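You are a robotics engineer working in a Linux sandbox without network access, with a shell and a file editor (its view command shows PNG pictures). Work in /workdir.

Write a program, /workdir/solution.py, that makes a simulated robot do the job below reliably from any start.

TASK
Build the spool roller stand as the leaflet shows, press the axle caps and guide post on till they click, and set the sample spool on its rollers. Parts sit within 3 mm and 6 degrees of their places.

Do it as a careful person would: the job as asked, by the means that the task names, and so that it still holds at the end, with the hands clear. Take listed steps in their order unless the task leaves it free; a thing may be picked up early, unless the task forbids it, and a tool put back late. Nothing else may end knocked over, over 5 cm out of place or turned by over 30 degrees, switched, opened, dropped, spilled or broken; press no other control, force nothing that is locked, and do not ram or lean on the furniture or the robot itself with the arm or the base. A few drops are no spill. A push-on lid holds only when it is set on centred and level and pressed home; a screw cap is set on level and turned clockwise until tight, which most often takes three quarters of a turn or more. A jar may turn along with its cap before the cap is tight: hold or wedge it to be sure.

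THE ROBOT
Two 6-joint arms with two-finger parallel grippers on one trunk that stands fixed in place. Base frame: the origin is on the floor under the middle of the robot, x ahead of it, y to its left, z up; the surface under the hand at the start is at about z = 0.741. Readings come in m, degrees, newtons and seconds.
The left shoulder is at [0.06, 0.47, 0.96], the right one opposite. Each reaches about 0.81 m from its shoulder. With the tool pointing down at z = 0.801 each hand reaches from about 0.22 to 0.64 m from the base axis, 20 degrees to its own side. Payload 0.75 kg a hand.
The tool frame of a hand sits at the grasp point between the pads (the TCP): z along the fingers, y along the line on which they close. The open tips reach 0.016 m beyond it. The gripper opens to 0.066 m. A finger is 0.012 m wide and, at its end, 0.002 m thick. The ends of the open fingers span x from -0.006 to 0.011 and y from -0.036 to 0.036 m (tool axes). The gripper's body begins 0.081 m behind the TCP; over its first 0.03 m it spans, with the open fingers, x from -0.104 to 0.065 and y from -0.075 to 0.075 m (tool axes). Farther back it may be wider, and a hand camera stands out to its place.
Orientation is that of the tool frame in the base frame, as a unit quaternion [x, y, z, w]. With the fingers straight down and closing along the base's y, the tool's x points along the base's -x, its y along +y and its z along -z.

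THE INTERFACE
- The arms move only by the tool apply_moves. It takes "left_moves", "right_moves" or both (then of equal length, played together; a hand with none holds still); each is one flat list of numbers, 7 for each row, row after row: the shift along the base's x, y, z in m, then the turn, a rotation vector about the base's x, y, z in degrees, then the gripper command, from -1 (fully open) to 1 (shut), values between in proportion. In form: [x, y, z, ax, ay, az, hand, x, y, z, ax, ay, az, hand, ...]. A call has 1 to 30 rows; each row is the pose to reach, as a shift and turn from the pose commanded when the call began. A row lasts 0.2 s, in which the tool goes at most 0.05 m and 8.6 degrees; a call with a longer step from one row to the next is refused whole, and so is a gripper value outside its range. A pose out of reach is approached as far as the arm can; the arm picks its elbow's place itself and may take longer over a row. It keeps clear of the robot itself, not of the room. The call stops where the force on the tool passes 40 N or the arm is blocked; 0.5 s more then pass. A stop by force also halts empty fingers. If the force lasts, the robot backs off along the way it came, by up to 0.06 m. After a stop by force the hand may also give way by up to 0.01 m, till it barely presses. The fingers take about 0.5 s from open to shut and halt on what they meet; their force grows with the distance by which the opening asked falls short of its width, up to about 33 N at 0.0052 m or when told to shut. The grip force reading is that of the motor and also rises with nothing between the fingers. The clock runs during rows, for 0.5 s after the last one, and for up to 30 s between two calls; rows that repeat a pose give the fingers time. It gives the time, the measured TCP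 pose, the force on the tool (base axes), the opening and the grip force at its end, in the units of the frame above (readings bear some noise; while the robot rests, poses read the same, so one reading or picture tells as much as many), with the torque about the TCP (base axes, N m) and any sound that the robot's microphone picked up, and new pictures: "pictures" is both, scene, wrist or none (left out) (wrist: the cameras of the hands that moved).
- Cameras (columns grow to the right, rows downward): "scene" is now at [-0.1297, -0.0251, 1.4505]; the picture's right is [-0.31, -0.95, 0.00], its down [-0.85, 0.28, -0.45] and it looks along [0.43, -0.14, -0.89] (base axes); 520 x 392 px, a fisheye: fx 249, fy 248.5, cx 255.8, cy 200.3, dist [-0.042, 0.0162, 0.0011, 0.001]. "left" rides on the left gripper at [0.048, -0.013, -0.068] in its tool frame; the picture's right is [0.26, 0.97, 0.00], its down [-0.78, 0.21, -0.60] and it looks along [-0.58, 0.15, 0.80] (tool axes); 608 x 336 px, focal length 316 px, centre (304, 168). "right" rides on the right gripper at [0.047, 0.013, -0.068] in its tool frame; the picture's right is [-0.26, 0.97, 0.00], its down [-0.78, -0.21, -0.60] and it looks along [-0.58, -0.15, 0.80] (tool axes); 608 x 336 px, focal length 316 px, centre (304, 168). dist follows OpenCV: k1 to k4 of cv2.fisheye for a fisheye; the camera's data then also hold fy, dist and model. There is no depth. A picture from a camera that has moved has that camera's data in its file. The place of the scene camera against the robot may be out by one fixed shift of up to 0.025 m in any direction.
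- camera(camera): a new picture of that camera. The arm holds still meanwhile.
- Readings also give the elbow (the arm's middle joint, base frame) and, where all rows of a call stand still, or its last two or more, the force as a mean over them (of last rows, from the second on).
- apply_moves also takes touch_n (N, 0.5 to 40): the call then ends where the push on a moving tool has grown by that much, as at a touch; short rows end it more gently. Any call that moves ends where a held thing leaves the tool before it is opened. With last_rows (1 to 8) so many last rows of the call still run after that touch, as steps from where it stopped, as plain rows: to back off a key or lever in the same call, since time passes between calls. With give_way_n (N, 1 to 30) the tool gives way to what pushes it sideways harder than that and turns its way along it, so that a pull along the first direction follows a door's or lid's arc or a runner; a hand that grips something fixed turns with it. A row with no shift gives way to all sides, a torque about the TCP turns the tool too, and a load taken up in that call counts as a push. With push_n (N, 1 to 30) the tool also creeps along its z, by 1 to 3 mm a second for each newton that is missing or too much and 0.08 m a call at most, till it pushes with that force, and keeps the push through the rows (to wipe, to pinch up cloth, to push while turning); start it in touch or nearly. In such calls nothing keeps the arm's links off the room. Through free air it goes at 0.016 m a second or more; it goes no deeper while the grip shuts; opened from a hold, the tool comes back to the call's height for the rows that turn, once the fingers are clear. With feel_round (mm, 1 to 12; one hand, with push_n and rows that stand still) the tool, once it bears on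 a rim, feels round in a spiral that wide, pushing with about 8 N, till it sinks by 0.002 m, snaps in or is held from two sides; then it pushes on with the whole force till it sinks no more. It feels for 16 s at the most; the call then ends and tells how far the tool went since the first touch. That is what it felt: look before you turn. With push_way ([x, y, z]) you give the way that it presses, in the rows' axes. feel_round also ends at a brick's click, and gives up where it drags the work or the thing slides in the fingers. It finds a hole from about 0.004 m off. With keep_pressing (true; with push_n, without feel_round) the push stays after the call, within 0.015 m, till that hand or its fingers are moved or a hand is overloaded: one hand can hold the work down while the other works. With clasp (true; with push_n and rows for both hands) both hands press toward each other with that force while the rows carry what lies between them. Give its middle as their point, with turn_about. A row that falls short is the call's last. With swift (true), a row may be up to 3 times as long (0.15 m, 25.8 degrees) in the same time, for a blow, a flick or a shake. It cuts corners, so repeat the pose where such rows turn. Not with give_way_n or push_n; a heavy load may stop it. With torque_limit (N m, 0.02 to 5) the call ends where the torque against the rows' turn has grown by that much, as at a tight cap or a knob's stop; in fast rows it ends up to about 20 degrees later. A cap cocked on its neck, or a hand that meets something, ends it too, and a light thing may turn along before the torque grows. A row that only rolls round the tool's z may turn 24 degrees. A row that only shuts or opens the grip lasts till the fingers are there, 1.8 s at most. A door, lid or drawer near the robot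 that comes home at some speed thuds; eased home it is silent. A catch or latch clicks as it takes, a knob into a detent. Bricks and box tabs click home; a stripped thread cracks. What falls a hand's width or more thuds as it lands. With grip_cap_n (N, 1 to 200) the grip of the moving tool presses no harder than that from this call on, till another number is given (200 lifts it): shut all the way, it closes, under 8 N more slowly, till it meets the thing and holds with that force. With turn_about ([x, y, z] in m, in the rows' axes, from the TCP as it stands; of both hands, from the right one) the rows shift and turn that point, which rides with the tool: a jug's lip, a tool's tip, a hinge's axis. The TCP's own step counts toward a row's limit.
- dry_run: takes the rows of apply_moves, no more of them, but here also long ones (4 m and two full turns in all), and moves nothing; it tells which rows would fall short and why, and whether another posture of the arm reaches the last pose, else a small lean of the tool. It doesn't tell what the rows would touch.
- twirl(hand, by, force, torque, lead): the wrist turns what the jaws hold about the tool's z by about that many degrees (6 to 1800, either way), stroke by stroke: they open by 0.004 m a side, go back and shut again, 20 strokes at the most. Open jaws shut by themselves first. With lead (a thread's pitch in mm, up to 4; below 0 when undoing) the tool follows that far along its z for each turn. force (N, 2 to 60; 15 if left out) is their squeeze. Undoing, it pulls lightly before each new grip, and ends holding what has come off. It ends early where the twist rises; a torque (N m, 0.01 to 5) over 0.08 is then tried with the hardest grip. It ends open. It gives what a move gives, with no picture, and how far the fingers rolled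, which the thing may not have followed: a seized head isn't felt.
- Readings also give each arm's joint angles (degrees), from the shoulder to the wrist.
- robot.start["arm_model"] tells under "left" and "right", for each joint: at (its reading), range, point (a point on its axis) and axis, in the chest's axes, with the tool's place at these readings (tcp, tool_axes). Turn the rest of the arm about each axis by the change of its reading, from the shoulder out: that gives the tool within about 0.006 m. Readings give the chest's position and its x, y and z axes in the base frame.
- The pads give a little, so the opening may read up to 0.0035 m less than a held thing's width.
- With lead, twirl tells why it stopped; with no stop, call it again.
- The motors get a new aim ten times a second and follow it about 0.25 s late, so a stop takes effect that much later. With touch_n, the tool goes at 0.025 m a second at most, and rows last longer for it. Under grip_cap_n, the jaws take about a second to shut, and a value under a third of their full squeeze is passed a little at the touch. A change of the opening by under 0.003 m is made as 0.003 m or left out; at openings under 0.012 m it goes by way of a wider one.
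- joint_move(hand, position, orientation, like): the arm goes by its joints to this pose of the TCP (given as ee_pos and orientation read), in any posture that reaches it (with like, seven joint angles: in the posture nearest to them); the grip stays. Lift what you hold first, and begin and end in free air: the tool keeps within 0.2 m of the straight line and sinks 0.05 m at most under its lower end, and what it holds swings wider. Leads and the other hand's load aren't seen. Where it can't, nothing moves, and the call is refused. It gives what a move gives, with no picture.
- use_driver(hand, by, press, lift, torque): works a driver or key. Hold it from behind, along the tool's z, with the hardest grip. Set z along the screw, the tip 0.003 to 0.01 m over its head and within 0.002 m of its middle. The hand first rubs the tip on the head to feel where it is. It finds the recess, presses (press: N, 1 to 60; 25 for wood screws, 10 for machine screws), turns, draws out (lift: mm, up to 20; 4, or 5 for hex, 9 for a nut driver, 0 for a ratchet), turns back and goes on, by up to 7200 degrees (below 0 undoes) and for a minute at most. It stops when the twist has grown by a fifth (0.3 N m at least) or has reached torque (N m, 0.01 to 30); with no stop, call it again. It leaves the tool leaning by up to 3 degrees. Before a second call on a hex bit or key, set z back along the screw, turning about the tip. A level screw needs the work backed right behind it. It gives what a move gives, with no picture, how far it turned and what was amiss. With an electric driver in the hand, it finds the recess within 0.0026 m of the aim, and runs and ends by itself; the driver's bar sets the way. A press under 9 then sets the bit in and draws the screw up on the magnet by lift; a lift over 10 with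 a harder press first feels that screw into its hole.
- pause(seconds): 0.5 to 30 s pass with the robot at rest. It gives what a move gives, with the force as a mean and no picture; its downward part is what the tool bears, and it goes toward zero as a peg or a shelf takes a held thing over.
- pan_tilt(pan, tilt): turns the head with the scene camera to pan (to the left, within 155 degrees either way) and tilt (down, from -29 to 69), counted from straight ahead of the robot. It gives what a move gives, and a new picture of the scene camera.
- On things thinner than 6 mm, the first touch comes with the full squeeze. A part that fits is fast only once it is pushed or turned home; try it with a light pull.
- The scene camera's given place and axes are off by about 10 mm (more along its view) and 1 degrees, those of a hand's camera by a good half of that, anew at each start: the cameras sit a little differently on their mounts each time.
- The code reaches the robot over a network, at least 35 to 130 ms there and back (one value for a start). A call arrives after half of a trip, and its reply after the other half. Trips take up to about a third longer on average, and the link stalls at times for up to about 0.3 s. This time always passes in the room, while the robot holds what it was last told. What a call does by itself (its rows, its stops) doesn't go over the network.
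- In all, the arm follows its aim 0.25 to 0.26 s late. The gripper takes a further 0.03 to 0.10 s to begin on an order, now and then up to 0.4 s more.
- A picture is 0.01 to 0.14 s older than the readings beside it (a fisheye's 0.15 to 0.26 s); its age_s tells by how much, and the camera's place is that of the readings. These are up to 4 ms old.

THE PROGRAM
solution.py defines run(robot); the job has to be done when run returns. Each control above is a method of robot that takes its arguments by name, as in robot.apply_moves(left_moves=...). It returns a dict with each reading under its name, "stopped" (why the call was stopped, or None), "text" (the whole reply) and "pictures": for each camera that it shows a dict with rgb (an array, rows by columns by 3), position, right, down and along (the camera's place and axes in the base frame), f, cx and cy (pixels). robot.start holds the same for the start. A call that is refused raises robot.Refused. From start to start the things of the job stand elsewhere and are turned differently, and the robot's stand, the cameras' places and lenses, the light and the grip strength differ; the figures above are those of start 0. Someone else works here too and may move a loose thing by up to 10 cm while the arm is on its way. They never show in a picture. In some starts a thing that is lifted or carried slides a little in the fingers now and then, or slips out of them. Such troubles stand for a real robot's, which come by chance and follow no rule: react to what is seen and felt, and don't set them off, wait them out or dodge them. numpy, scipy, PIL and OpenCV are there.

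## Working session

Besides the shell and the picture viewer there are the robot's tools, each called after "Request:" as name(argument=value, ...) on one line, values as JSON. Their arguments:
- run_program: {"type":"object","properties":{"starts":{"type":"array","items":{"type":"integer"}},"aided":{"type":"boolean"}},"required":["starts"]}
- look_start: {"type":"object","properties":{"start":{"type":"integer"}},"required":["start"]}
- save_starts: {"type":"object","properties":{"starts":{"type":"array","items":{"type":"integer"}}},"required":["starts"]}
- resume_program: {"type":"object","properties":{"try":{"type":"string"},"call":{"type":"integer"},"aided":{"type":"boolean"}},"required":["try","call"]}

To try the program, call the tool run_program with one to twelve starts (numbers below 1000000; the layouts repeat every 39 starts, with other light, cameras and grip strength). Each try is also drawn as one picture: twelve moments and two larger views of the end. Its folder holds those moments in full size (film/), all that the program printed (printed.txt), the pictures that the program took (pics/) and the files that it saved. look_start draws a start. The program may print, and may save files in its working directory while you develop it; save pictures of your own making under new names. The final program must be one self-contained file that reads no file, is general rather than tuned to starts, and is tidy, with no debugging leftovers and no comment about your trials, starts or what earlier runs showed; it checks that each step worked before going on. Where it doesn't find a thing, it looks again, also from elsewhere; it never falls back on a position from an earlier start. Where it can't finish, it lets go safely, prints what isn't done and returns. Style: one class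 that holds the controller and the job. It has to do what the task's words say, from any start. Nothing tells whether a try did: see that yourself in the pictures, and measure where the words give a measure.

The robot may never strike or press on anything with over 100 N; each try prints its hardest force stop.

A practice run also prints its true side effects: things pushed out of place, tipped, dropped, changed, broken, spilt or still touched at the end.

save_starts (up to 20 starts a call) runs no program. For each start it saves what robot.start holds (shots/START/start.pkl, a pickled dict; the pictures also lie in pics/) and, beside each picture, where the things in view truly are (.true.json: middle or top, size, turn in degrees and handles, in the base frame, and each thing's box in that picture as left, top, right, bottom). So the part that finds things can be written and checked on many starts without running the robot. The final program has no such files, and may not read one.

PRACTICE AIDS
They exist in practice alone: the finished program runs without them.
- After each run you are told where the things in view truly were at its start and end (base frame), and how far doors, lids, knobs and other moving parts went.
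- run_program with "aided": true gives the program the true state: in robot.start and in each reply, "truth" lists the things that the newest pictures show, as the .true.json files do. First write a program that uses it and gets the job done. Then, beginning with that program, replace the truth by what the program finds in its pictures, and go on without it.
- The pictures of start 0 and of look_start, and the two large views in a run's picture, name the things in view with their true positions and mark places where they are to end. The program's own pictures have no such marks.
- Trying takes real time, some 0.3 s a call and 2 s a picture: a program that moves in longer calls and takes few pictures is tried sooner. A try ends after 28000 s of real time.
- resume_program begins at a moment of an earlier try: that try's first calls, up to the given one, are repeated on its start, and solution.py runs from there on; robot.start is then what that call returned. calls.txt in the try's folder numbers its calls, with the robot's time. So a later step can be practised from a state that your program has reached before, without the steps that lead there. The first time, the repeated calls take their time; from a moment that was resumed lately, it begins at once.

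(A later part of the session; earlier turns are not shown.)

Request:
run_program(starts=[289,290,291,292,296,297,298,299,301,305,306,307], aided=true)

```text
start 289: the program ran to its end; ended at 2525 s after 1835 calls; force stops 0; side effects: none; picture: runs/106_start289/film.png
truly, at the start (base frame, m): roller stand base middle [0.425, 0.088, 0.752], turned 145.0 degrees; blue bearing middle [0.425, 0.316, 0.76], turned -170.0 degrees; blue bearing middle [0.437, 0.245, 0.76], turned -170.0 degrees; blue bearing middle [0.488, 0.327, 0.76], turned -170.0 degrees; blue bearing middle [0.501, 0.257, 0.76], turned -170.0 degrees; flanged roller middle [0.564, 0.304, 0.762], turned -170.0 degrees; flanged roller middle [0.633, 0.317, 0.762], turned -170.0 degrees; steel axle middle [0.394, -0.154, 0.758], turned 2.0 degrees; steel axle middle [0.447, -0.151, 0.758], turned 2.0 degrees; small sample spool middle [0.555, -0.14, 0.814], turned 4.0 degrees; black axle cap middle [0.361, 0.277, 0.748], turned 121.0 degrees; filament guide post middle [0.317, -0.031, 0.773], turned -75.0 degrees; axle rack middle [0.501, -0.144, 0.749], turned -86.0 degrees; bearing rack middle [0.534, 0.299, 0.75], turned -80.0 degrees; planet gear middle [0.553, -0.343, 0.752], turned -82.0 degrees
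truly, at the end (base frame, m): roller stand base middle [0.399, 0.043, 0.752], turned -90.0 degrees; blue bearing middle [0.459, 0.079, 0.764], turned 11.0 degrees; blue bearing middle [0.379, 0.078, 0.763], turned 11.0 degrees; flanged roller middle [0.459, 0.043, 0.763], turned 0.0 degrees; flanged roller middle [0.379, 0.043, 0.763], turned -178.0 degrees; steel axle middle [0.459, 0.042, 0.763], turned 0.0 degrees; steel axle middle [0.379, 0.042, 0.763], turned 1.0 degrees; small sample spool middle [0.419, 0.046, 0.834], turned -1.0 degrees; black axle cap middle [0.379, 0.094, 0.763], turned 7.0 degrees; black axle cap middle [0.459, 0.094, 0.763], turned 8.0 degrees; filament guide post middle [0.332, 0.043, 0.779], turned -91.0 degrees; ring gear middle [0.454, -0.451, 0.752], turned -89.0 degrees; red bearing middle [0.358, -0.563, 0.743], turned -89.0 degrees; planet gear middle [0.553, -0.343, 0.752], turned -82.0 degrees; bearing rack middle [0.534, 0.3, 0.75], turned -80.0 degrees; planet gear middle [0.58, -0.418, 0.752], turned -89.0 degrees
1835 calls 155 pics 2524.9 s; real 3028

start 290: the program ran to its end; ended at 2597 s after 1728 calls; force stops 0; side effects: none; picture: runs/106_start290/film.png
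truly, at the start (base frame, m): roller stand base middle [0.544, 0.135, 0.76], turned -63.0 degrees; blue bearing middle [0.43, 0.383, 0.767], turned 171.0 degrees; blue bearing middle [0.494, 0.373, 0.767], turned 171.0 degrees; blue bearing middle [0.482, 0.302, 0.767], turned 171.0 degrees; flanged roller middle [0.557, 0.326, 0.769], turned 171.0 degrees; flanged roller middle [0.626, 0.315, 0.769], turned 171.0 degrees; steel axle middle [0.461, -0.143, 0.765], turned -2.0 degrees; steel axle middle [0.514, -0.143, 0.765], turned -2.0 degrees; small sample spool middle [0.622, -0.139, 0.821], turned 0.0 degrees; filament guide post middle [0.374, -0.076, 0.781], turned -57.0 degrees; bearing rack middle [0.528, 0.331, 0.758], turned -99.0 degrees; axle rack middle [0.569, -0.14, 0.756], turned -90.0 degrees; planet gear middle [0.574, -0.322, 0.76], turned -81.0 degrees; ring gear middle [0.476, -0.43, 0.759], turned -88.0 degrees
truly, at the end (base frame, m): roller stand base middle [0.39, 0.063, 0.76], turned -78.0 degrees; blue bearing middle [0.456, 0.041, 0.771], turned -5.0 degrees; blue bearing middle [0.378, 0.024, 0.771], turned -4.0 degrees; flanged roller middle [0.449, 0.075, 0.77], turned -168.0 degrees; flanged roller middle [0.37, 0.059, 0.77], turned -168.0 degrees; steel axle middle [0.449, 0.074, 0.771], turned 12.0 degrees; steel axle middle [0.37, 0.057, 0.771], turned 12.0 degrees; small sample spool middle [0.41, 0.067, 0.841], turned -150.0 degrees; black axle cap middle [0.359, 0.109, 0.77], turned -168.0 degrees; filament guide post middle [0.324, 0.049, 0.787], turned -79.0 degrees; ring gear middle [0.476, -0.43, 0.759], turned -88.0 degrees; red bearing middle [0.382, -0.544, 0.751], turned -88.0 degrees; bearing rack middle [0.526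, 0.332, 0.758], turned -99.0 degrees; planet gear middle [0.574, -0.322, 0.76], turned -81.0 degrees; planet gear middle [0.602, -0.396, 0.76], turned -88.0 degrees; planet carrier middle [0.64, -0.492, 0.756], turned -58.0 degrees
1728 calls 147 pics 2597.0 s; real 3066

start 291: the program ran to its end; ended at 2852 s after 2184 calls; force stops 7, the hardest at 40 N; side effects: none; picture: runs/106_start291/film.png
truly, at the start (base frame, m): roller stand base middle [0.524, -0.111, 0.762], turned -24.0 degrees; blue bearing middle [0.45, 0.15, 0.769], turned 176.0 degrees; blue bearing middle [0.445, 0.078, 0.769], turned 176.0 degrees; blue bearing middle [0.515, 0.145, 0.769], turned 176.0 degrees; blue bearing middle [0.51, 0.073, 0.769], turned 176.0 degrees; flanged roller middle [0.582, 0.105, 0.771], turned 176.0 degrees; flanged roller middle [0.652, 0.1, 0.771], turned 176.0 degrees; steel axle middle [0.417, -0.351, 0.767], turned -10.0 degrees; steel axle middle [0.47, -0.359, 0.767], turned -10.0 degrees; small sample spool middle [0.577, -0.372, 0.823], turned -9.0 degrees; black axle cap middle [0.385, 0.18, 0.758], turned 88.0 degrees; black axle cap middle [0.38, 0.112, 0.758], turned 69.0 degrees; filament guide post middle [0.388, -0.216, 0.783], turned -89.0 degrees; bearing rack middle [0.552, 0.107, 0.76], turned -94.0 degrees; axle rack middle [0.524, -0.364, 0.759], turned -99.0 degrees; planet gear middle [0.549, -0.526, 0.762], turned -87.0 degrees
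truly, at the end (base frame, m): roller stand base middle [0.387, -0.12, 0.762], turned -120.0 degrees; blue bearing middle [0.457, -0.119, 0.773], turned -12.0 degrees; blue bearing middle [0.421, -0.181, 0.773], turned -30.0 degrees; flanged roller middle [0.439, -0.15, 0.773], turned 150.0 degrees; flanged roller middle [0.369, -0.111, 0.773], turned 151.0 degrees; steel axle middle [0.439, -0.151, 0.773], turned -30.0 degrees; small sample spool middle [0.405, -0.129, 0.844], turned -30.0 degrees; black axle cap middle [0.465, -0.105, 0.773], turned 150.0 degrees; filament guide post middle [0.329, -0.087, 0.789], turned -120.0 degrees; ring gear middle [0.44, -0.623, 0.761], turned -94.0 degrees; axle rack middle [0.526, -0.364, 0.759], turned -99.0 degrees; planet gear middle [0.549, -0.526, 0.762], turned -87.0 degrees; blue t-shirt middle [0.592, 0.503, 0.771], its own corners (two of the hem, then the upper outer ends) [[0.54, 0.484, 0.753], [0.596, 0.509, 0.751], [0.62, 0.439, 0.751], [0.557, 0.621, 0.751]], the middle of its top edge [0.64, 0.535, 0.751], 22% lying open; red bearing middle [0.334, -0.726, 0.753], turned -94.0 degrees; planet gear middle [0.568, -0.603, 0.762], turned -94.0 degrees; planet gear middle [0.628, -0.547, 0.762], turned -80.0 degrees
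trouble: 11 stopped in row 6 (right hand): the held thing left the tool; the commanded pose is now the measured one
2184 calls 165 pics 2851.9 s; real 3581

start 292: the program ran to its end; ended at 2384 s after 1656 calls; force stops 0; side effects: none; picture: runs/106_start292/film.png
truly, at the start (base frame, m): roller stand base middle [0.558, 0.021, 0.76], turned 54.0 degrees; blue bearing middle [0.439, 0.278, 0.767], turned 176.0 degrees; blue bearing middle [0.434, 0.206, 0.767], turned 176.0 degrees; blue bearing middle [0.504, 0.273, 0.767], turned 176.0 degrees; blue bearing middle [0.498, 0.201, 0.767], turned 176.0 degrees; flanged roller middle [0.571, 0.231, 0.769], turned 176.0 degrees; flanged roller middle [0.641, 0.226, 0.769], turned 176.0 degrees; steel axle middle [0.4, -0.158, 0.765], turned -6.0 degrees; steel axle middle [0.453, -0.162, 0.765], turned -6.0 degrees; small sample spool middle [0.561, -0.166, 0.821], turned -4.0 degrees; black axle cap middle [0.341, 0.065, 0.756], turned 75.0 degrees; filament guide post middle [0.28, -0.066, 0.781], turned -105.0 degrees; axle rack middle [0.508, -0.162, 0.757], turned -94.0 degrees; bearing rack middle [0.541, 0.234, 0.758], turned -94.0 degrees; planet gear middle [0.502, -0.383, 0.76], turned -88.0 degrees
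truly, at the end (base frame, m): roller stand base middle [0.398, 0.057, 0.76], turned -75.0 degrees; blue bearing middle [0.446, 0.107, 0.771], turned 25.0 degrees; blue bearing middle [0.369, 0.086, 0.771], turned 39.0 degrees; flanged roller middle [0.456, 0.074, 0.77], turned -164.0 degrees; flanged roller middle [0.378, 0.053, 0.77], turned -165.0 degrees; steel axle middle [0.456, 0.071, 0.771], turned 16.0 degrees; steel axle middle [0.379, 0.05, 0.771], turned 15.0 degrees; small sample spool middle [0.417, 0.066, 0.842], turned 15.0 degrees; black axle cap middle [0.365, 0.101, 0.771], turned -166.0 degrees; black axle cap middle [0.442, 0.122, 0.771], turned -174.0 degrees; filament guide post middle [0.333, 0.039, 0.787], turned -74.0 degrees; ring gear middle [0.391, -0.479, 0.759], turned -95.0 degrees; red bearing middle [0.284, -0.58, 0.751], turned -95.0 degrees; planet gear middle [0.502, -0.383, 0.76], turned -88.0 degrees; planet gear middle [0.52, -0.46, 0.76], turned -95.0 degrees; planet gear middle [0.58, -0.405, 0.76], turned -81.0 degrees
1656 calls 144 pics 2384.2 s; real 2749

start 296: the program ran to its end; ended at 3884 s after 3301 calls; force stops 12, the hardest at 40 N; side effects: rs base is still touched; rs axle is still touched; picture: runs/106_start296/film.png
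truly, at the start (base frame, m): roller stand base middle [0.481, -0.062, 0.75], turned 12.0 degrees; blue bearing middle [0.406, 0.179, 0.758], turned -162.0 degrees; blue bearing middle [0.429, 0.11, 0.758], turned -162.0 degrees; blue bearing middle [0.468, 0.199, 0.758], turned -162.0 degrees; blue bearing middle [0.49, 0.131, 0.758], turned -162.0 degrees; flanged roller middle [0.545, 0.187, 0.76], turned -162.0 degrees; flanged roller middle [0.612, 0.209, 0.76], turned -162.0 degrees; steel axle middle [0.376, -0.288, 0.756], turned -4.0 degrees; steel axle middle [0.429, -0.29, 0.756], turned -4.0 degrees; small sample spool middle [0.538, -0.29, 0.812], turned -2.0 degrees; black axle cap middle [0.335, 0.266, 0.746], turned 100.0 degrees; filament guide post middle [0.302, -0.083, 0.771], turned -90.0 degrees; axle rack middle [0.484, -0.288, 0.747], turned -92.0 degrees; bearing rack middle [0.517, 0.177, 0.748], turned -72.0 degrees; planet gear middle [0.508, -0.445, 0.75], turned -85.0 degrees; roller stand leaflet middle [0.805, -0.098, 0.87], turned -99.0 degrees
truly, at the end (base frame, m): roller stand base middle [0.352, 0.039, 0.75], turned -141.0 degrees; blue bearing middle [0.417, 0.015, 0.761], turned -47.0 degrees; blue bearing middle [0.367, 0.078, 0.761], turned -51.0 degrees; blue bearing middle [0.311, 0.032, 0.762], turned 113.0 degrees; flanged roller middle [0.39, -0.007, 0.761], turned 128.0 degrees; flanged roller middle [0.34, 0.056, 0.76], turned 129.0 degrees; steel axle middle [0.388, -0.009, 0.762], turned 129.0 degrees; steel axle middle [0.326, 0.026, 0.772], turned -65.0 degrees; small sample spool middle [0.557, -0.286, 0.812], turned 178.0 degrees; filament guide post middle [0.451, -0.181, 0.771], turned -150.0 degrees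; bearing rack middle [0.52, 0.183, 0.748], turned -72.0 degrees; axle rack middle [0.5, -0.284, 0.747], turned -92.0 degrees
trouble: 6 the axle does not go in
trouble: 6 the axle does not go in
EXC TimeoutError() ['build:2085', 'persist:2063', 'mount:2034', 'put_in:1863', 'thread:1838', 'feed:1657', 'brace:1633', 'hop:1012', 'aim_at:982']
3301 calls 159 pics 3883.7 s; real 5678

start 297: the program ran to its end; ended at 2665 s after 1949 calls; force stops 1, the hardest at 40 N; side effects: none; picture: runs/106_start297/film.png
truly, at the start (base frame, m): roller stand base middle [0.442, -0.023, 0.761], turned 77.0 degrees; blue bearing middle [0.401, 0.22, 0.768], turned 171.0 degrees; blue bearing middle [0.391, 0.149, 0.768], turned 171.0 degrees; blue bearing middle [0.466, 0.211, 0.768], turned 171.0 degrees; blue bearing middle [0.455, 0.139, 0.768], turned 171.0 degrees; flanged roller middle [0.53, 0.164, 0.77], turned 171.0 degrees; flanged roller middle [0.599, 0.154, 0.77], turned 171.0 degrees; steel axle middle [0.365, -0.255, 0.766], turned -6.0 degrees; steel axle middle [0.418, -0.259, 0.766], turned -6.0 degrees; small sample spool middle [0.526, -0.263, 0.822], turned -4.0 degrees; black axle cap middle [0.352, 0.294, 0.757], turned 88.0 degrees; black axle cap middle [0.31, 0.151, 0.757], turned 67.0 degrees; filament guide post middle [0.394, -0.113, 0.782], turned -63.0 degrees; axle rack middle [0.473, -0.259, 0.758], turned -94.0 degrees; planet gear middle [0.455, -0.421, 0.761], turned -88.0 degrees; planet gear middle [0.533, -0.443, 0.761], turned -81.0 degrees
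truly, at the end (base frame, m): roller stand base middle [0.325, 0.003, 0.761], turned -121.0 degrees; blue bearing middle [0.395, 0.002, 0.772], turned -30.0 degrees; blue bearing middle [0.326, 0.044, 0.772], turned 135.0 degrees; flanged roller middle [0.376, -0.028, 0.771], turned -31.0 degrees; flanged roller middle [0.307, 0.013, 0.771], turned -31.0 degrees; steel axle middle [0.375, -0.03, 0.772], turned 144.0 degrees; steel axle middle [0.307, 0.011, 0.772], turned -30.0 degrees; small sample spool middle [0.343, -0.006, 0.842], turned 150.0 degrees; black axle cap middle [0.334, 0.056, 0.772], turned 147.0 degrees; black axle cap middle [0.402, 0.015, 0.772], turned 148.0 degrees; filament guide post middle [0.268, 0.037, 0.788], turned -122.0 degrees; ring gear middle [0.345, -0.517, 0.76], turned -95.0 degrees; planet gear middle [0.455, -0.421, 0.761], turned -88.0 degrees; planet gear middle [0.473, -0.498, 0.761], turned -95.0 degrees; planet gear middle [0.533, -0.443, 0.761], turned -81.0 degrees; axle rack middle [0.477, -0.258, 0.758], turned -94.0 degrees
trouble: 7 stopped (right hand): the held thing left the tool; the commanded pose is now the measured one
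1949 calls 150 pics 2665.3 s; real 3258

start 298: the program ran to its end; ended at 3718 s after 2633 calls; force stops 7, the hardest at 40 N; side effects: none; picture: runs/106_start298/film.png
truly, at the start (base frame, m): roller stand base middle [0.515, -0.013, 0.745], turned 83.0 degrees; blue bearing middle [0.426, 0.197, 0.752], turned 173.0 degrees; blue bearing middle [0.417, 0.125, 0.752], turned 173.0 degrees; blue bearing middle [0.491, 0.189, 0.752], turned 173.0 degrees; blue bearing middle [0.482, 0.117, 0.752], turned 173.0 degrees; flanged roller middle [0.556, 0.145, 0.754], turned 173.0 degrees; flanged roller middle [0.625, 0.136, 0.754], turned 173.0 degrees; steel axle middle [0.413, -0.203, 0.75], turned -9.0 degrees; steel axle middle [0.465, -0.21, 0.75], turned -9.0 degrees; small sample spool middle [0.573, -0.22, 0.806], turned -7.0 degrees; black axle cap middle [0.336, 0.184, 0.741], turned 98.0 degrees; black axle cap middle [0.408, 0.034, 0.741], turned 82.0 degrees; filament guide post middle [0.284, -0.156, 0.766], turned -86.0 degrees; axle rack middle [0.52, -0.214, 0.742], turned -97.0 degrees; bearing rack middle [0.526, 0.148, 0.743], turned -97.0 degrees; planet gear middle [0.498, -0.476, 0.745], turned -88.0 degrees
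truly, at the end (base frame, m): roller stand base middle [0.367, 0.027, 0.745], turned -148.0 degrees; blue bearing middle [0.368, -0.043, 0.756], turned -60.0 degrees; blue bearing middle [0.327, 0.025, 0.756], turned 145.0 degrees; flanged roller middle [0.398, -0.025, 0.755], turned -58.0 degrees; flanged roller middle [0.357, 0.044, 0.755], turned 123.0 degrees; steel axle middle [0.397, -0.026, 0.756], turned 122.0 degrees; steel axle middle [0.356, 0.043, 0.756], turned -58.0 degrees; small sample spool middle [0.378, 0.009, 0.826], turned 122.0 degrees; filament guide post middle [0.332, 0.084, 0.772], turned 32.0 degrees; ring gear middle [0.388, -0.571, 0.744], turned -95.0 degrees; planet gear middle [0.498, -0.476, 0.745], turned -88.0 degrees; planet gear middle [0.516, -0.553, 0.745], turned -95.0 degrees; planet gear middle [0.576, -0.498, 0.745], turned -81.0 degrees; blue t-shirt middle [0.558, 0.553, 0.754], its own corners (two of the hem, then the upper outer ends) [[0.505, 0.534, 0.735], [0.562, 0.558, 0.734], [0.584, 0.488, 0.733], [0.524, 0.671, 0.734]], the middle of its top edge [0.606, 0.584, 0.734], 22% lying open; red bearing middle [0.28, -0.672, 0.736], turned -95.0 degrees; axle rack middle [0.527, -0.211, 0.742], turned -98.0 degrees
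2633 calls 186 pics 3717.8 s; real 4829

start 299: the program ran to its end; ended at 2948 s after 2011 calls; force stops 0; side effects: none; picture: runs/106_start299/film.png
truly, at the start (base frame, m): roller stand base middle [0.411, -0.075, 0.749], turned 39.0 degrees; blue bearing middle [0.451, 0.165, 0.757], turned -169.0 degrees; blue bearing middle [0.465, 0.094, 0.757], turned -169.0 degrees; blue bearing middle [0.514, 0.178, 0.757], turned -169.0 degrees; blue bearing middle [0.529, 0.107, 0.757], turned -169.0 degrees; flanged roller middle [0.59, 0.156, 0.759], turned -169.0 degrees; flanged roller middle [0.659, 0.17, 0.759], turned -169.0 degrees; steel axle middle [0.441, -0.276, 0.755], turned -21.0 degrees; steel axle middle [0.491, -0.294, 0.755], turned -21.0 degrees; small sample spool middle [0.595, -0.326, 0.811], turned -19.0 degrees; black axle cap middle [0.354, 0.142, 0.745], turned 71.0 degrees; black axle cap middle [0.352, 0.066, 0.745], turned 59.0 degrees; filament guide post middle [0.353, -0.257, 0.77], turned -100.0 degrees; bearing rack middle [0.561, 0.15, 0.747], turned -79.0 degrees; axle rack middle [0.544, -0.309, 0.746], turned -109.0 degrees; planet gear middle [0.543, -0.488, 0.749], turned -87.0 degrees
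truly, at the end (base frame, m): roller stand base middle [0.39, -0.017, 0.749], turned -77.0 degrees; blue bearing middle [0.44, 0.031, 0.76], turned 30.0 degrees; blue bearing middle [0.363, 0.013, 0.76], turned 25.0 degrees; blue bearing middle [0.379, -0.056, 0.761], turned -106.0 degrees; flanged roller middle [0.449, -0.004, 0.76], turned -167.0 degrees; flanged roller middle [0.37, -0.021, 0.76], turned -165.0 degrees; steel axle middle [0.449, -0.004, 0.76], turned 13.0 degrees; steel axle middle [0.371, -0.023, 0.76], turned 13.0 degrees; small sample spool middle [0.41, -0.013, 0.831], turned -154.0 degrees; black axle cap middle [0.437, 0.047, 0.76], turned -167.0 degrees; black axle cap middle [0.359, 0.029, 0.76], turned 148.0 degrees; filament guide post middle [0.325, -0.032, 0.776], turned -76.0 degrees; ring gear middle [0.434, -0.586, 0.749], turned -94.0 degrees; planet gear middle [0.543, -0.488, 0.749], turned -87.0 degrees; axle rack middle [0.549, -0.309, 0.746], turned -109.0 degrees; blue t-shirt middle [0.577, 0.542, 0.758], its own corners (two of the hem, then the upper outer ends) [[0.525, 0.522, 0.74], [0.581, 0.547, 0.738], [0.605, 0.478, 0.738], [0.541, 0.659, 0.738]], the middle of its top edge [0.625, 0.574, 0.738], 22% lying open
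2011 calls 150 pics 2948.0 s; real 3635

start 301: the program ran to its end; ended at 2613 s after 1861 calls; force stops 0; side effects: none; picture: runs/106_start301/film.png
truly, at the start (base frame, m): roller stand base middle [0.457, -0.054, 0.743], turned 46.0 degrees; blue bearing middle [0.421, 0.217, 0.751], turned 167.0 degrees; blue bearing middle [0.405, 0.147, 0.751], turned 167.0 degrees; blue bearing middle [0.485, 0.202, 0.751], turned 167.0 degrees; blue bearing middle [0.468, 0.132, 0.751], turned 167.0 degrees; flanged roller middle [0.545, 0.151, 0.753], turned 167.0 degrees; flanged roller middle [0.613, 0.135, 0.753], turned 167.0 degrees; steel axle middle [0.39, -0.233, 0.749], turned -24.0 degrees; steel axle middle [0.439, -0.253, 0.749], turned -24.0 degrees; small sample spool middle [0.541, -0.292, 0.805], turned -22.0 degrees; black axle cap middle [0.354, 0.201, 0.74], turned 78.0 degrees; black axle cap middle [0.323, 0.138, 0.74], turned 51.0 degrees; filament guide post middle [0.308, -0.159, 0.764], turned -94.0 degrees; bearing rack middle [0.515, 0.158, 0.741], turned -103.0 degrees; axle rack middle [0.491, -0.272, 0.74], turned -112.0 degrees
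truly, at the end (base frame, m): roller stand base middle [0.367, 0.041, 0.743], turned -145.0 degrees; blue bearing middle [0.43, 0.011, 0.755], turned -47.0 degrees; flanged roller middle [0.401, -0.008, 0.754], turned -55.0 degrees; flanged roller middle [0.355, 0.057, 0.754], turned 125.0 degrees; steel axle middle [0.4, -0.009, 0.755], turned 125.0 degrees; small sample spool middle [0.379, 0.025, 0.825], turned 125.0 degrees; black axle cap middle [0.443, 0.021, 0.755], turned 125.0 degrees; filament guide post middle [0.329, 0.096, 0.771], turned -145.0 degrees; ring gear middle [0.373, -0.564, 0.743], turned -96.0 degrees; planet gear middle [0.485, -0.47, 0.743], turned -89.0 degrees; planet gear middle [0.502, -0.547, 0.743], turned -96.0 degrees; axle rack middle [0.498, -0.271, 0.74], turned -113.0 degrees; planet gear middle [0.563, -0.493, 0.743], turned -82.0 degrees; blue t-shirt middle [0.559, 0.557, 0.753], its own corners (two of the hem, then the upper outer ends) [[0.507, 0.54, 0.734], [0.564, 0.563, 0.733], [0.585, 0.493, 0.732], [0.528, 0.676, 0.732]], the middle of its top edge [0.608, 0.588, 0.733], 22% lying open; red bearing middle [0.263, -0.663, 0.734], turned -96.0 degrees; planet carrier middle [0.526, -0.648, 0.74], turned -66.0 degrees
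1861 calls 153 pics 2612.5 s; real 3136

start 305: the program ran to its end; ended at 3249 s after 2134 calls; force stops 2, the hardest at 40 N; side effects: none; picture: runs/106_start305/film.png
truly, at the start (base frame, m): roller stand base middle [0.487, 0.022, 0.76], turned 175.0 degrees; blue bearing middle [0.387, 0.29, 0.768], turned 165.0 degrees; blue bearing middle [0.368, 0.22, 0.768], turned 165.0 degrees; blue bearing middle [0.45, 0.273, 0.768], turned 165.0 degrees; blue bearing middle [0.431, 0.204, 0.768], turned 165.0 degrees; flanged roller middle [0.508, 0.221, 0.77], turned 165.0 degrees; flanged roller middle [0.576, 0.203, 0.77], turned 165.0 degrees; steel axle middle [0.321, -0.159, 0.766], turned -4.0 degrees; steel axle middle [0.374, -0.161, 0.766], turned -4.0 degrees; small sample spool middle [0.482, -0.163, 0.822], turned -2.0 degrees; black axle cap middle [0.315, 0.316, 0.757], turned 95.0 degrees; filament guide post middle [0.254, -0.131, 0.781], turned -126.0 degrees; bearing rack middle [0.479, 0.229, 0.758], turned -105.0 degrees; axle rack middle [0.429, -0.161, 0.757], turned -92.0 degrees; planet gear middle [0.448, -0.397, 0.76], turned -88.0 degrees; roller stand leaflet middle [0.741, 0.0, 0.881], turned -97.0 degrees
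truly, at the end (base frame, m): roller stand base middle [0.393, 0.056, 0.76], turned -92.0 degrees; blue bearing middle [0.454, 0.09, 0.772], turned 3.0 degrees; blue bearing middle [0.374, 0.092, 0.772], turned 6.0 degrees; flanged roller middle [0.453, 0.054, 0.771], turned 179.0 degrees; flanged roller middle [0.373, 0.056, 0.771], turned 178.0 degrees; steel axle middle [0.453, 0.053, 0.771], turned 0.0 degrees; steel axle middle [0.373, 0.055, 0.772], turned -2.0 degrees; small sample spool middle [0.413, 0.057, 0.842], turned -2.0 degrees; black axle cap middle [0.375, 0.108, 0.772], turned 0.0 degrees; black axle cap middle [0.455, 0.105, 0.771], turned 175.0 degrees; filament guide post middle [0.326, 0.058, 0.787], turned 88.0 degrees; ring gear middle [0.339, -0.493, 0.76], turned -95.0 degrees; planet gear middle [0.448, -0.397, 0.76], turned -88.0 degrees; planet gear middle [0.467, -0.473, 0.76], turned -95.0 degrees; planet gear middle [0.527, -0.418, 0.76], turned -81.0 degrees; red bearing middle [0.231, -0.594, 0.751], turned -95.0 degrees
2134 calls 152 pics 3248.8 s; real 4319

start 306: the program ran to its end; ended at 2627 s after 1883 calls; force stops 2, the hardest at 40 N; side effects: none; picture: runs/106_start306/film.png
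truly, at the start (base frame, m): roller stand base middle [0.415, 0.064, 0.743], turned 53.0 degrees; blue bearing middle [0.445, 0.325, 0.751], turned 176.0 degrees; blue bearing middle [0.441, 0.253, 0.751], turned 176.0 degrees; blue bearing middle [0.51, 0.321, 0.751], turned 176.0 degrees; blue bearing middle [0.506, 0.249, 0.751], turned 176.0 degrees; flanged roller middle [0.578, 0.281, 0.753], turned 176.0 degrees; flanged roller middle [0.648, 0.277, 0.753], turned 176.0 degrees; steel axle middle [0.435, -0.191, 0.749], turned 4.0 degrees; steel axle middle [0.487, -0.186, 0.749], turned 4.0 degrees; small sample spool middle [0.595, -0.172, 0.805], turned 6.0 degrees; filament guide post middle [0.491, -0.063, 0.764], turned -53.0 degrees; axle rack middle [0.542, -0.178, 0.74], turned -84.0 degrees; bearing rack middle [0.548, 0.283, 0.741], turned -94.0 degrees; planet gear middle [0.556, -0.339, 0.743], turned -83.0 degrees; ring gear middle [0.454, -0.444, 0.743], turned -90.0 degrees
truly, at the end (base frame, m): roller stand base middle [0.401, 0.04, 0.743], turned -94.0 degrees; blue bearing middle [0.463, 0.072, 0.754], turned 8.0 degrees; blue bearing middle [0.458, 0.001, 0.754], turned -20.0 degrees; blue bearing middle [0.383, 0.077, 0.754], turned 17.0 degrees; flanged roller middle [0.461, 0.036, 0.754], turned 178.0 degrees; flanged roller middle [0.381, 0.04, 0.754], turned 177.0 degrees; steel axle middle [0.461, 0.035, 0.754], turned 1.0 degrees; steel axle middle [0.381, 0.04, 0.754], turned -4.0 degrees; small sample spool middle [0.421, 0.039, 0.825], turned -4.0 degrees; black axle cap middle [0.384, 0.093, 0.754], turned 0.0 degrees; filament guide post middle [0.334, 0.044, 0.77], turned -93.0 degrees; ring gear middle [0.454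, -0.444, 0.743], turned -90.0 degrees; red bearing middle [0.355, -0.553, 0.734], turned -90.0 degrees; planet gear middle [0.556, -0.339, 0.743], turned -83.0 degrees; bearing rack middle [0.544, 0.284, 0.741], turned -94.0 degrees; planet gear middle [0.581, -0.415, 0.743], turned -90.0 degrees
1883 calls 155 pics 2626.6 s; real 3075

start 307: the program ran to its end; ended at 3531 s after 2535 calls; force stops 5, the hardest at 40 N; side effects: none; picture: runs/106_start307/film.png
truly, at the start (base frame, m): roller stand base middle [0.555, -0.071, 0.758], turned -38.0 degrees; blue bearing middle [0.422, 0.225, 0.766], turned 177.0 degrees; blue bearing middle [0.418, 0.153, 0.766], turned 177.0 degrees; blue bearing middle [0.487, 0.222, 0.766], turned 177.0 degrees; blue bearing middle [0.483, 0.15, 0.766], turned 177.0 degrees; flanged roller middle [0.555, 0.182, 0.768], turned 177.0 degrees; flanged roller middle [0.625, 0.178, 0.768], turned 177.0 degrees; steel axle middle [0.405, -0.301, 0.764], turned -6.0 degrees; steel axle middle [0.458, -0.305, 0.764], turned -6.0 degrees; small sample spool middle [0.566, -0.309, 0.82], turned -4.0 degrees; black axle cap middle [0.372, 0.067, 0.754], turned 110.0 degrees; black axle cap middle [0.326, 0.101, 0.754], turned 93.0 degrees; filament guide post middle [0.38, -0.192, 0.779], turned -61.0 degrees; axle rack middle [0.513, -0.306, 0.755], turned -94.0 degrees; bearing rack middle [0.525, 0.184, 0.756], turned -93.0 degrees
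truly, at the end (base frame, m): roller stand base middle [0.355, -0.01, 0.758], turned -124.0 degrees; blue bearing middle [0.424, -0.015, 0.77], turned -28.0 degrees; blue bearing middle [0.358, 0.031, 0.77], turned -20.0 degrees; flanged roller middle [0.404, -0.044, 0.769], turned -34.0 degrees; flanged roller middle [0.337, 0.001, 0.769], turned -35.0 degrees; steel axle middle [0.403, -0.045, 0.77], turned 145.0 degrees; steel axle middle [0.337, 0.001, 0.77], turned -33.0 degrees; small sample spool middle [0.371, -0.021, 0.84], turned 147.0 degrees; black axle cap middle [0.367, 0.044, 0.769], turned -25.0 degrees; black axle cap middle [0.433, -0.002, 0.77], turned 145.0 degrees; filament guide post middle [0.299, 0.028, 0.785], turned -125.0 degrees; ring gear middle [0.422, -0.564, 0.758], turned -91.0 degrees; planet gear middle [0.525, -0.46, 0.758], turned -84.0 degrees; blue t-shirt middle [0.502, 0.57, 0.768], its own corners (two of the hem, then the upper outer ends) [[0.452, 0.548, 0.749], [0.506, 0.576, 0.747], [0.534, 0.508, 0.747], [0.46, 0.686, 0.747]], the middle of its top edge [0.548, 0.605, 0.748], 22% lying open; axle rack middle [0.514, -0.305, 0.755], turned -94.0 degrees; planet gear middle [0.549, -0.535, 0.758], turned -91.0 degrees
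trouble: 10 the guide post does not go in
trouble: 10 the guide post does not go in
2535 calls 189 pics 3531.3 s; real 4925
```

```bash
cd /workdir && python3 tools/ax.py 106_start296 | cut -c1-700 | head -90
```

```text
 
675 S L [32x 0:97.0..5:96.5] L [40x 0:95.8..5:95.1] L [39x 0:95.6..5:95.3] !axle does not go in 
1223 S L [33x 0:99.1..5:97.1] L [32x 0:99.0..5:98.6] L [32x 0:98.7..5:98.6] !axle does not go in 
1897 S L [32x 0:98.0..5:97.6] L [124x 0:97.9..14:16.5] s6 [17.4 -0.8 -0.7] 2.6 P2618 s6 [7.7 0.8 1.4] 1.7 s4 [0.1 0.6 1.1] 1.3 P2851 s6 [1.6 1.1 2.2] 0.9 
3027 S L
```

```bash
cd /workdir && python3 tools/ev.py 106_start296 560 1000 | cut -c1-230 | grep -v "dbg feed" | head -70; cat tools/ev.py
```

```text
563 f298 gaug base .89/290 d [-1.1 .3 0 0 -.1 0] err[8.6 1.7 1] 
563 f299 gaug base .99/115 d [.7 .3 -.4 -.1 -.1 -.1] err[9.4 2 .6] 
563 f300 gaug base NONE 
563 f301 tie base .88/291 d [-.6 -.2 .1 .1 -.1 0] err[8.8 1.7 .7] 
563 f302 insp roller .92/130 d [.1 -.6 1.4 .5 .7 .1] err[9.6 2.4 1.4] tilt 89 
577 > release left 
583 > mount 4 
587 f303 lies base .82/476 d [.3 -.2 0 .2 0 .1] err[9.7 1.8 .6] 
590 f304 tie base .70/307 d [-1.2 .3 -.8 .2 0 -.1] err[8.5 2.1 -.1] 
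590 f305 lies roller .95/195 d [-.4 -.8 -.6 -.1 -.1 0] err[9.4 2.1 2.6] tilt 90 
590 seat 4 [1.1 .6 1] .1 
590 > mount 5 
590 > seize roller roller 
596 f306 seiz bearing rack .99/144 d [-.7 -.3 .3 .1 .3 -.1] err[7.5 3 1.6] 
596 f307 seiz roller 1.00/93 d [-.2 .2 .3 -.1 0 -.2] err[7.2 3.6 2.1] tilt 90 
596 > close_on left roller 
604 width 22.7 grasp err [-.1 -.4 .4 0 -.3 -.2] 
607 > line_up left roller 
618 f308 gaug base .88/340 d [-.7 .8 -.2 0 0 .1] err[9 2.5 .4] 
618 f309 gaug base .70/255 d [.3 -.6 -.3 -.2 .1 0] err[9.3 1.9 .1] 
618 f310 gaug base .53/146 d [0 .2 -.3 .3 .1 .1] err[9.3 2.1 -.2] 
618 f311 tie base .87/340 d [0 .7 .1 0 -.1 0] err[9.3 2.8 -.2] 
618 f312 insp roller .86/130 d [-.5 0 .5 .1 -.7 .5] err[8.8 2.5 1.2] tilt 90 
629 > release left 
634 > mount 5 
640 f313 lies base .79/365 d [.1 -.6 .4 .1 -.1 .3] err[9.4 1.5 .2] 
647 f314 tie base .75/508 d [-.8 .2 -.4 .1 -.3 -.4] err[8.6 1.7 -.2] 
647 f315 lies roller .91/200 d [-.5 0 -1.1 .7 1.4 -.3] err[9.2 .8 1.5] tilt 90 
647 seat 5 [.5 .3 1.2] .3 
647 > mount 6 
647 > stage_base 
647 > slide_base 
647 > seize base base 
653 f316 seiz base .83/413 d [-.6 .3 .4 .1 -.3 -.3] err[8.8 1.8 .6] 
653 > close_on right base 
661 width 32.5 grasp err [-.2 -.2 0 0 .2 -.1] 
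665 > release right 
675 f317 conf base .84/442 d [-.6 0 -.3 .1 .1 .1] err[7.6 1.9 .4] 
675 > seize axle axle 
678 f318 seiz axle rack .79/376 d [1 0 0 .1 -.2 .3] err[11.9 2.6 .4] 
678 f319 seiz axle .80/156 d [0 -.4 0 0 0 -.8] err[11.8 1.9 -.2] tilt 90 
690 dbg shaft .5 
693 > close_on right axle 
703 width 13 grasp err [.6 -.6 .3 -.2 -.4 0] 
706 > line_up right axle 
718 f320 gaug base .88/405 d [.8 -.2 -.1 0 0 -.1] err[8.4 1.7 .4] 
718 f321 gaug base .55/44 d [.4 .3 .2 -.1 -.1 .2] err[8.8 2.1 .6] 
718 f322 gaug base NONE 
718 f323 tie base .87/405 d [-.4 -.4 -.2 0 0 -.2] err[8.4 1.7 .4] 
718 f324 insp axle .75/267 d [-1.4 1.5 3.5 4.6 4.6 2.8] err[6.6 4.4 3.9] tilt 90 
723 f325 reac base .72/285 d [.2 -.1 -.1 -.1 -.1 0] err[9 2 .5] 
723 > close_on left base 
737 width 32.5 grasp err [-.1 .2 0 -.1 0 .1] 
739 f326 thre base NONE 
852 > release left 
858 > line_up right axle 
871 f327 gaug base .72/408 d [-.2 1.5 -.4 -.1 0 -.4] err[8.6 2.5 .2] 
871 f328 gaug base .76/21 d [.5 -.5 0 0 0 .1] err[9.1 2 .2] 
871 f329 gaug base NONE 
871 f330 tie base .69/410 d [-.4 .4 -.2 -.1 0 -.1] err[8.7 2.4 0] 
871 f331 insp axle .66/223 d [-1.9 1.4 1.1 1.9 0 2.7] err[5 6.5 6.7] tilt 94 
875 f332 reac base .77/283 d [0 -.5 .5 -.1 -.1 .2] err[9.1 1.5 .6] 
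875 > close_on left base 
884 width 32.5 grasp err [-.8 -.1 -.6 .1 -.1 -.2] 
886 f333 thre base NONE 
import sys,glob,re
d=sorted(glob.glob(f'/workdir/runs/{sys.argv[1]}*'),key=len)[0]; lo,hi=(int(sys.argv[2]),int(sys.argv[3])) if len(sys.argv)>3 else (0,10**6); pat=sys.argv[4] if len(sys.argv)>4 else '^(?!sfit)'
for l in open(d+'/ev.txt'):
    p=l.split(None,2)
    if len(p)<3 or not p[0].isdigit() or not lo<=int(p[0])<=hi or not re.search(pat,p[2]): continue
    s=re.sub(r'\s+',' ',p[2]).replace('PRINT ','').replace('recheck ','').replace('[ ','[').replace(' ]',']'); s=re.sub(r'-?0\.(?=[ \]])','0',s); s=re.sub(r'(\d)\.0?(?=[ \]])',r'\1',s); s=re.sub(r'(?<!\d)0\.','.',s); s=re.sub(r'^fit ','f',s); s=s.replace(' tilt 0 ',' ')
    if 'y' not in sys.argv[5:]: s=re.sub(r' yaw \S+','',s)
    print(p[0],s[:230])
```

```bash
cd /workdir && python3 tools/ev.py 106_start296 880 3301 "axle|trouble|width|TEXT" | cut -c1-200 | head -60; python3 tools/fits.py 106_start296 2 1 - 324 331 && cat tools/fits.py
```

```text
884 width 32.5 grasp err [-.8 -.1 -.6 .1 -.1 -.2] 
1023 > line_up right axle 
1037 f338 insp axle .69/227 d [.3 -.6 -.5 2.2 3.1 .3] err[4.5 7.4 6.6] tilt 96 
1052 width 32.5 grasp err [-.2 -.4 .5 .2 -.1 .2] 
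1193 trouble: 6 the axle does not go in 
1203 f341 insp axle .79/113 d [-1.1 .2 5.7 5.3 .9 .1] err[1.5 5.8 11.2] tilt 93 
1223 > seize axle axle 
1229 f343 seiz axle rack .85/381 d [6.9 1.5 .3 -.1 -.1 0] err[11.8 3.1 .6] 
1229 f344 seiz axle .78/150 d [-2.6 -1.3 0 0 0 5] err[12.9 2.1 -1.6] tilt 86 
1246 > close_on right axle 
1255 width 13 grasp err [.6 1.2 .4 -.3 -.1 -.1] 
1258 > line_up right axle 
1271 f349 insp axle .77/265 d [-1.8 1.7 6.4 5 -1.8 1.2] err[3.2 3.9 6] tilt 87 
1285 width 32.5 grasp err [0 -.6 -.1 .3 0 -.3] 
1457 > line_up right axle 
1470 f356 insp axle .72/228 d [-.4 0 -3.4 -3.8 4.2 1.9] err[3.4 5.9 8.2] tilt 97 
1489 width 32.5 grasp err [-.3 .5 -.3 0 0 .1] 
1668 > line_up right axle 
1685 f363 insp axle .72/229 d [0 .1 -.7 1 4 -2.7] err[3.2 6.2 8.6] tilt 93 
1699 width 32.3 grasp err [-.2 .3 -.4 -.1 -.1 -.2] 
1866 trouble: 6 the axle does not go in 
1875 f366 insp axle .77/113 d [1.3 -.1 3.2 2.7 2.4 .4] err[3.1 1.4 10.1] tilt 91 
1897 > seize axle axle 
1903 f368 seiz axle rack .82/381 d [6.8 2.9 .5 .1 0 -.8] err[11.6 3 1.2] 
1903 f369 seiz axle .85/160 d [.1 -.3 0 0 0 -.5] err[11.6 2.2 -.6] tilt 86 
1919 > close_on right axle 
1927 width 13 grasp err [-.8 0 0 .1 .2 0] 
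1930 > line_up right axle 
1943 f374 insp axle .79/225 d [-2.6 1.5 5 2.9 .5 1] err[6.5 3.5 5.1] tilt 91 
1960 width 32.5 grasp err [.5 .2 0 .1 0 .2] 
2105 > line_up right axle 
2120 f381 insp axle .79/225 d [-1.9 .6 -1.3 -2.8 1.4 1.4] err[5.3 4.1 5.9] tilt 95 
2135 width 32.5 grasp err [.1 .4 0 -.4 -.1 0] 
2391 TEXT stopped (right hand): the force on the tool passed its limit at 40 N (the readings are from after the stop); the commanded pose is now the measured one 
2410 TEXT stopped (right hand): the force on the tool passed its limit at 40 N (the readings are from after the stop); the commanded pose is now the measured one 
2447 TEXT stopped in row 2 (right hand): the force on the tool passed its limit at 40 N (the readings are from after the stop); the commanded pose is now the measured one 
2473 TEXT stopped in row 2 (right hand): the force on the tool passed its limit at 40 N (the readings are from after the stop); the commanded pose is now the measured one 
2500 TEXT stopped in row 3 (right hand): the force on the tool passed its limit at 40 N (the readings are from after the stop); the commanded pose is now the measured one 
2526 TEXT stopped in row 2 (right hand): the force on the tool passed its limit at 40 N (the readings are from after the stop); the commanded pose is now the measured one 
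2538 TEXT stopped (right hand): the force on the tool passed its limit at 40 N (the readings are from after the stop); the commanded pose is now the measured one 
2568 TEXT stopped in row 1 (right hand): the force on the tool passed its limit at 40 N (the readings are from after the stop); the commanded pose is now the measured one 
2594 TEXT stopped in row 2 (right hand): the force on the tool passed its limit at 40 N (the readings are from after the stop); the commanded pose is now the measured one 
2618 f386 lies axle .91/133 d [-.8 -.6 .6 -3.5 -10.8 -1] err[8.2 2.5 1.3] tilt 88 
2841 f391 lies axle .79/113 d [-.4 -.7 .8 13.8 19.9 1] err[8.4 1.9 1.6] tilt 91 
3027 f399 lies axle .82/107 d [.2 -.9 2.6 -12.5 -12.5 .3] err[8.8 1.7 2.7] tilt 91 
3027 > seize axle axle 
3034 f400 seiz axle rack .77/248 d [-1 -.6 -.3 -.1 .1 -.2] err[10.5 2.4 .9] 
3034 f401 seiz axle .80/169 d [.2 -.2 0 0 0 .2] err[11.5 2.5 .5] tilt 90 
3049 > close_on right axle 
3056 width 13 grasp err [.7 -.6 -.7 .2 .1 .1] 
3059 > line_up right axle 
3075 f406 insp axle .84/261 d [-.6 2.2 -3.3 2.2 2.6 1.6] err[6.1 4.5 -.9] tilt 90 
3089 width 32.5 grasp err [.3 -.6 0 0 .1 0] 
3236 TEXT stopped in row 2 (right hand): the force on the tool passed its limit at 40 N (the readings are from after the stop); the commanded pose is now the measured one 
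3250 TEXT stopped (right hand): the force on the tool passed its limit at 40 N (the readings are from after the stop); the commanded pose is now the measured one 
3268 TEXT stopped in row 2 (right hand): the force on the tool passed its limit at 40 N (the readings are from after the stop); the commanded pose is now the measured one 
# usage: fits.py RUN cols scale WxH|- fit...
exec(open('/workdir/tools/replay.py').read()); L=load(sys.argv[1]); ims=[]
for i in sys.argv[5:]:
    if ':' in i: L=load(i.split(':')[0]); i=i.split(':')[1]
    b,t,V,F=restore(L,int(i))
    for v in V: ims.append(show(b,t,v,F['pose'],float(sys.argv[3]),None if sys.argv[4]=='-' else tuple(map(int,sys.argv[4].split('x'))))); cv2.putText(ims[-1],i,(3,14),0,.5,(0,0,255),1)
mont(ims,int(sys.argv[2]))
```

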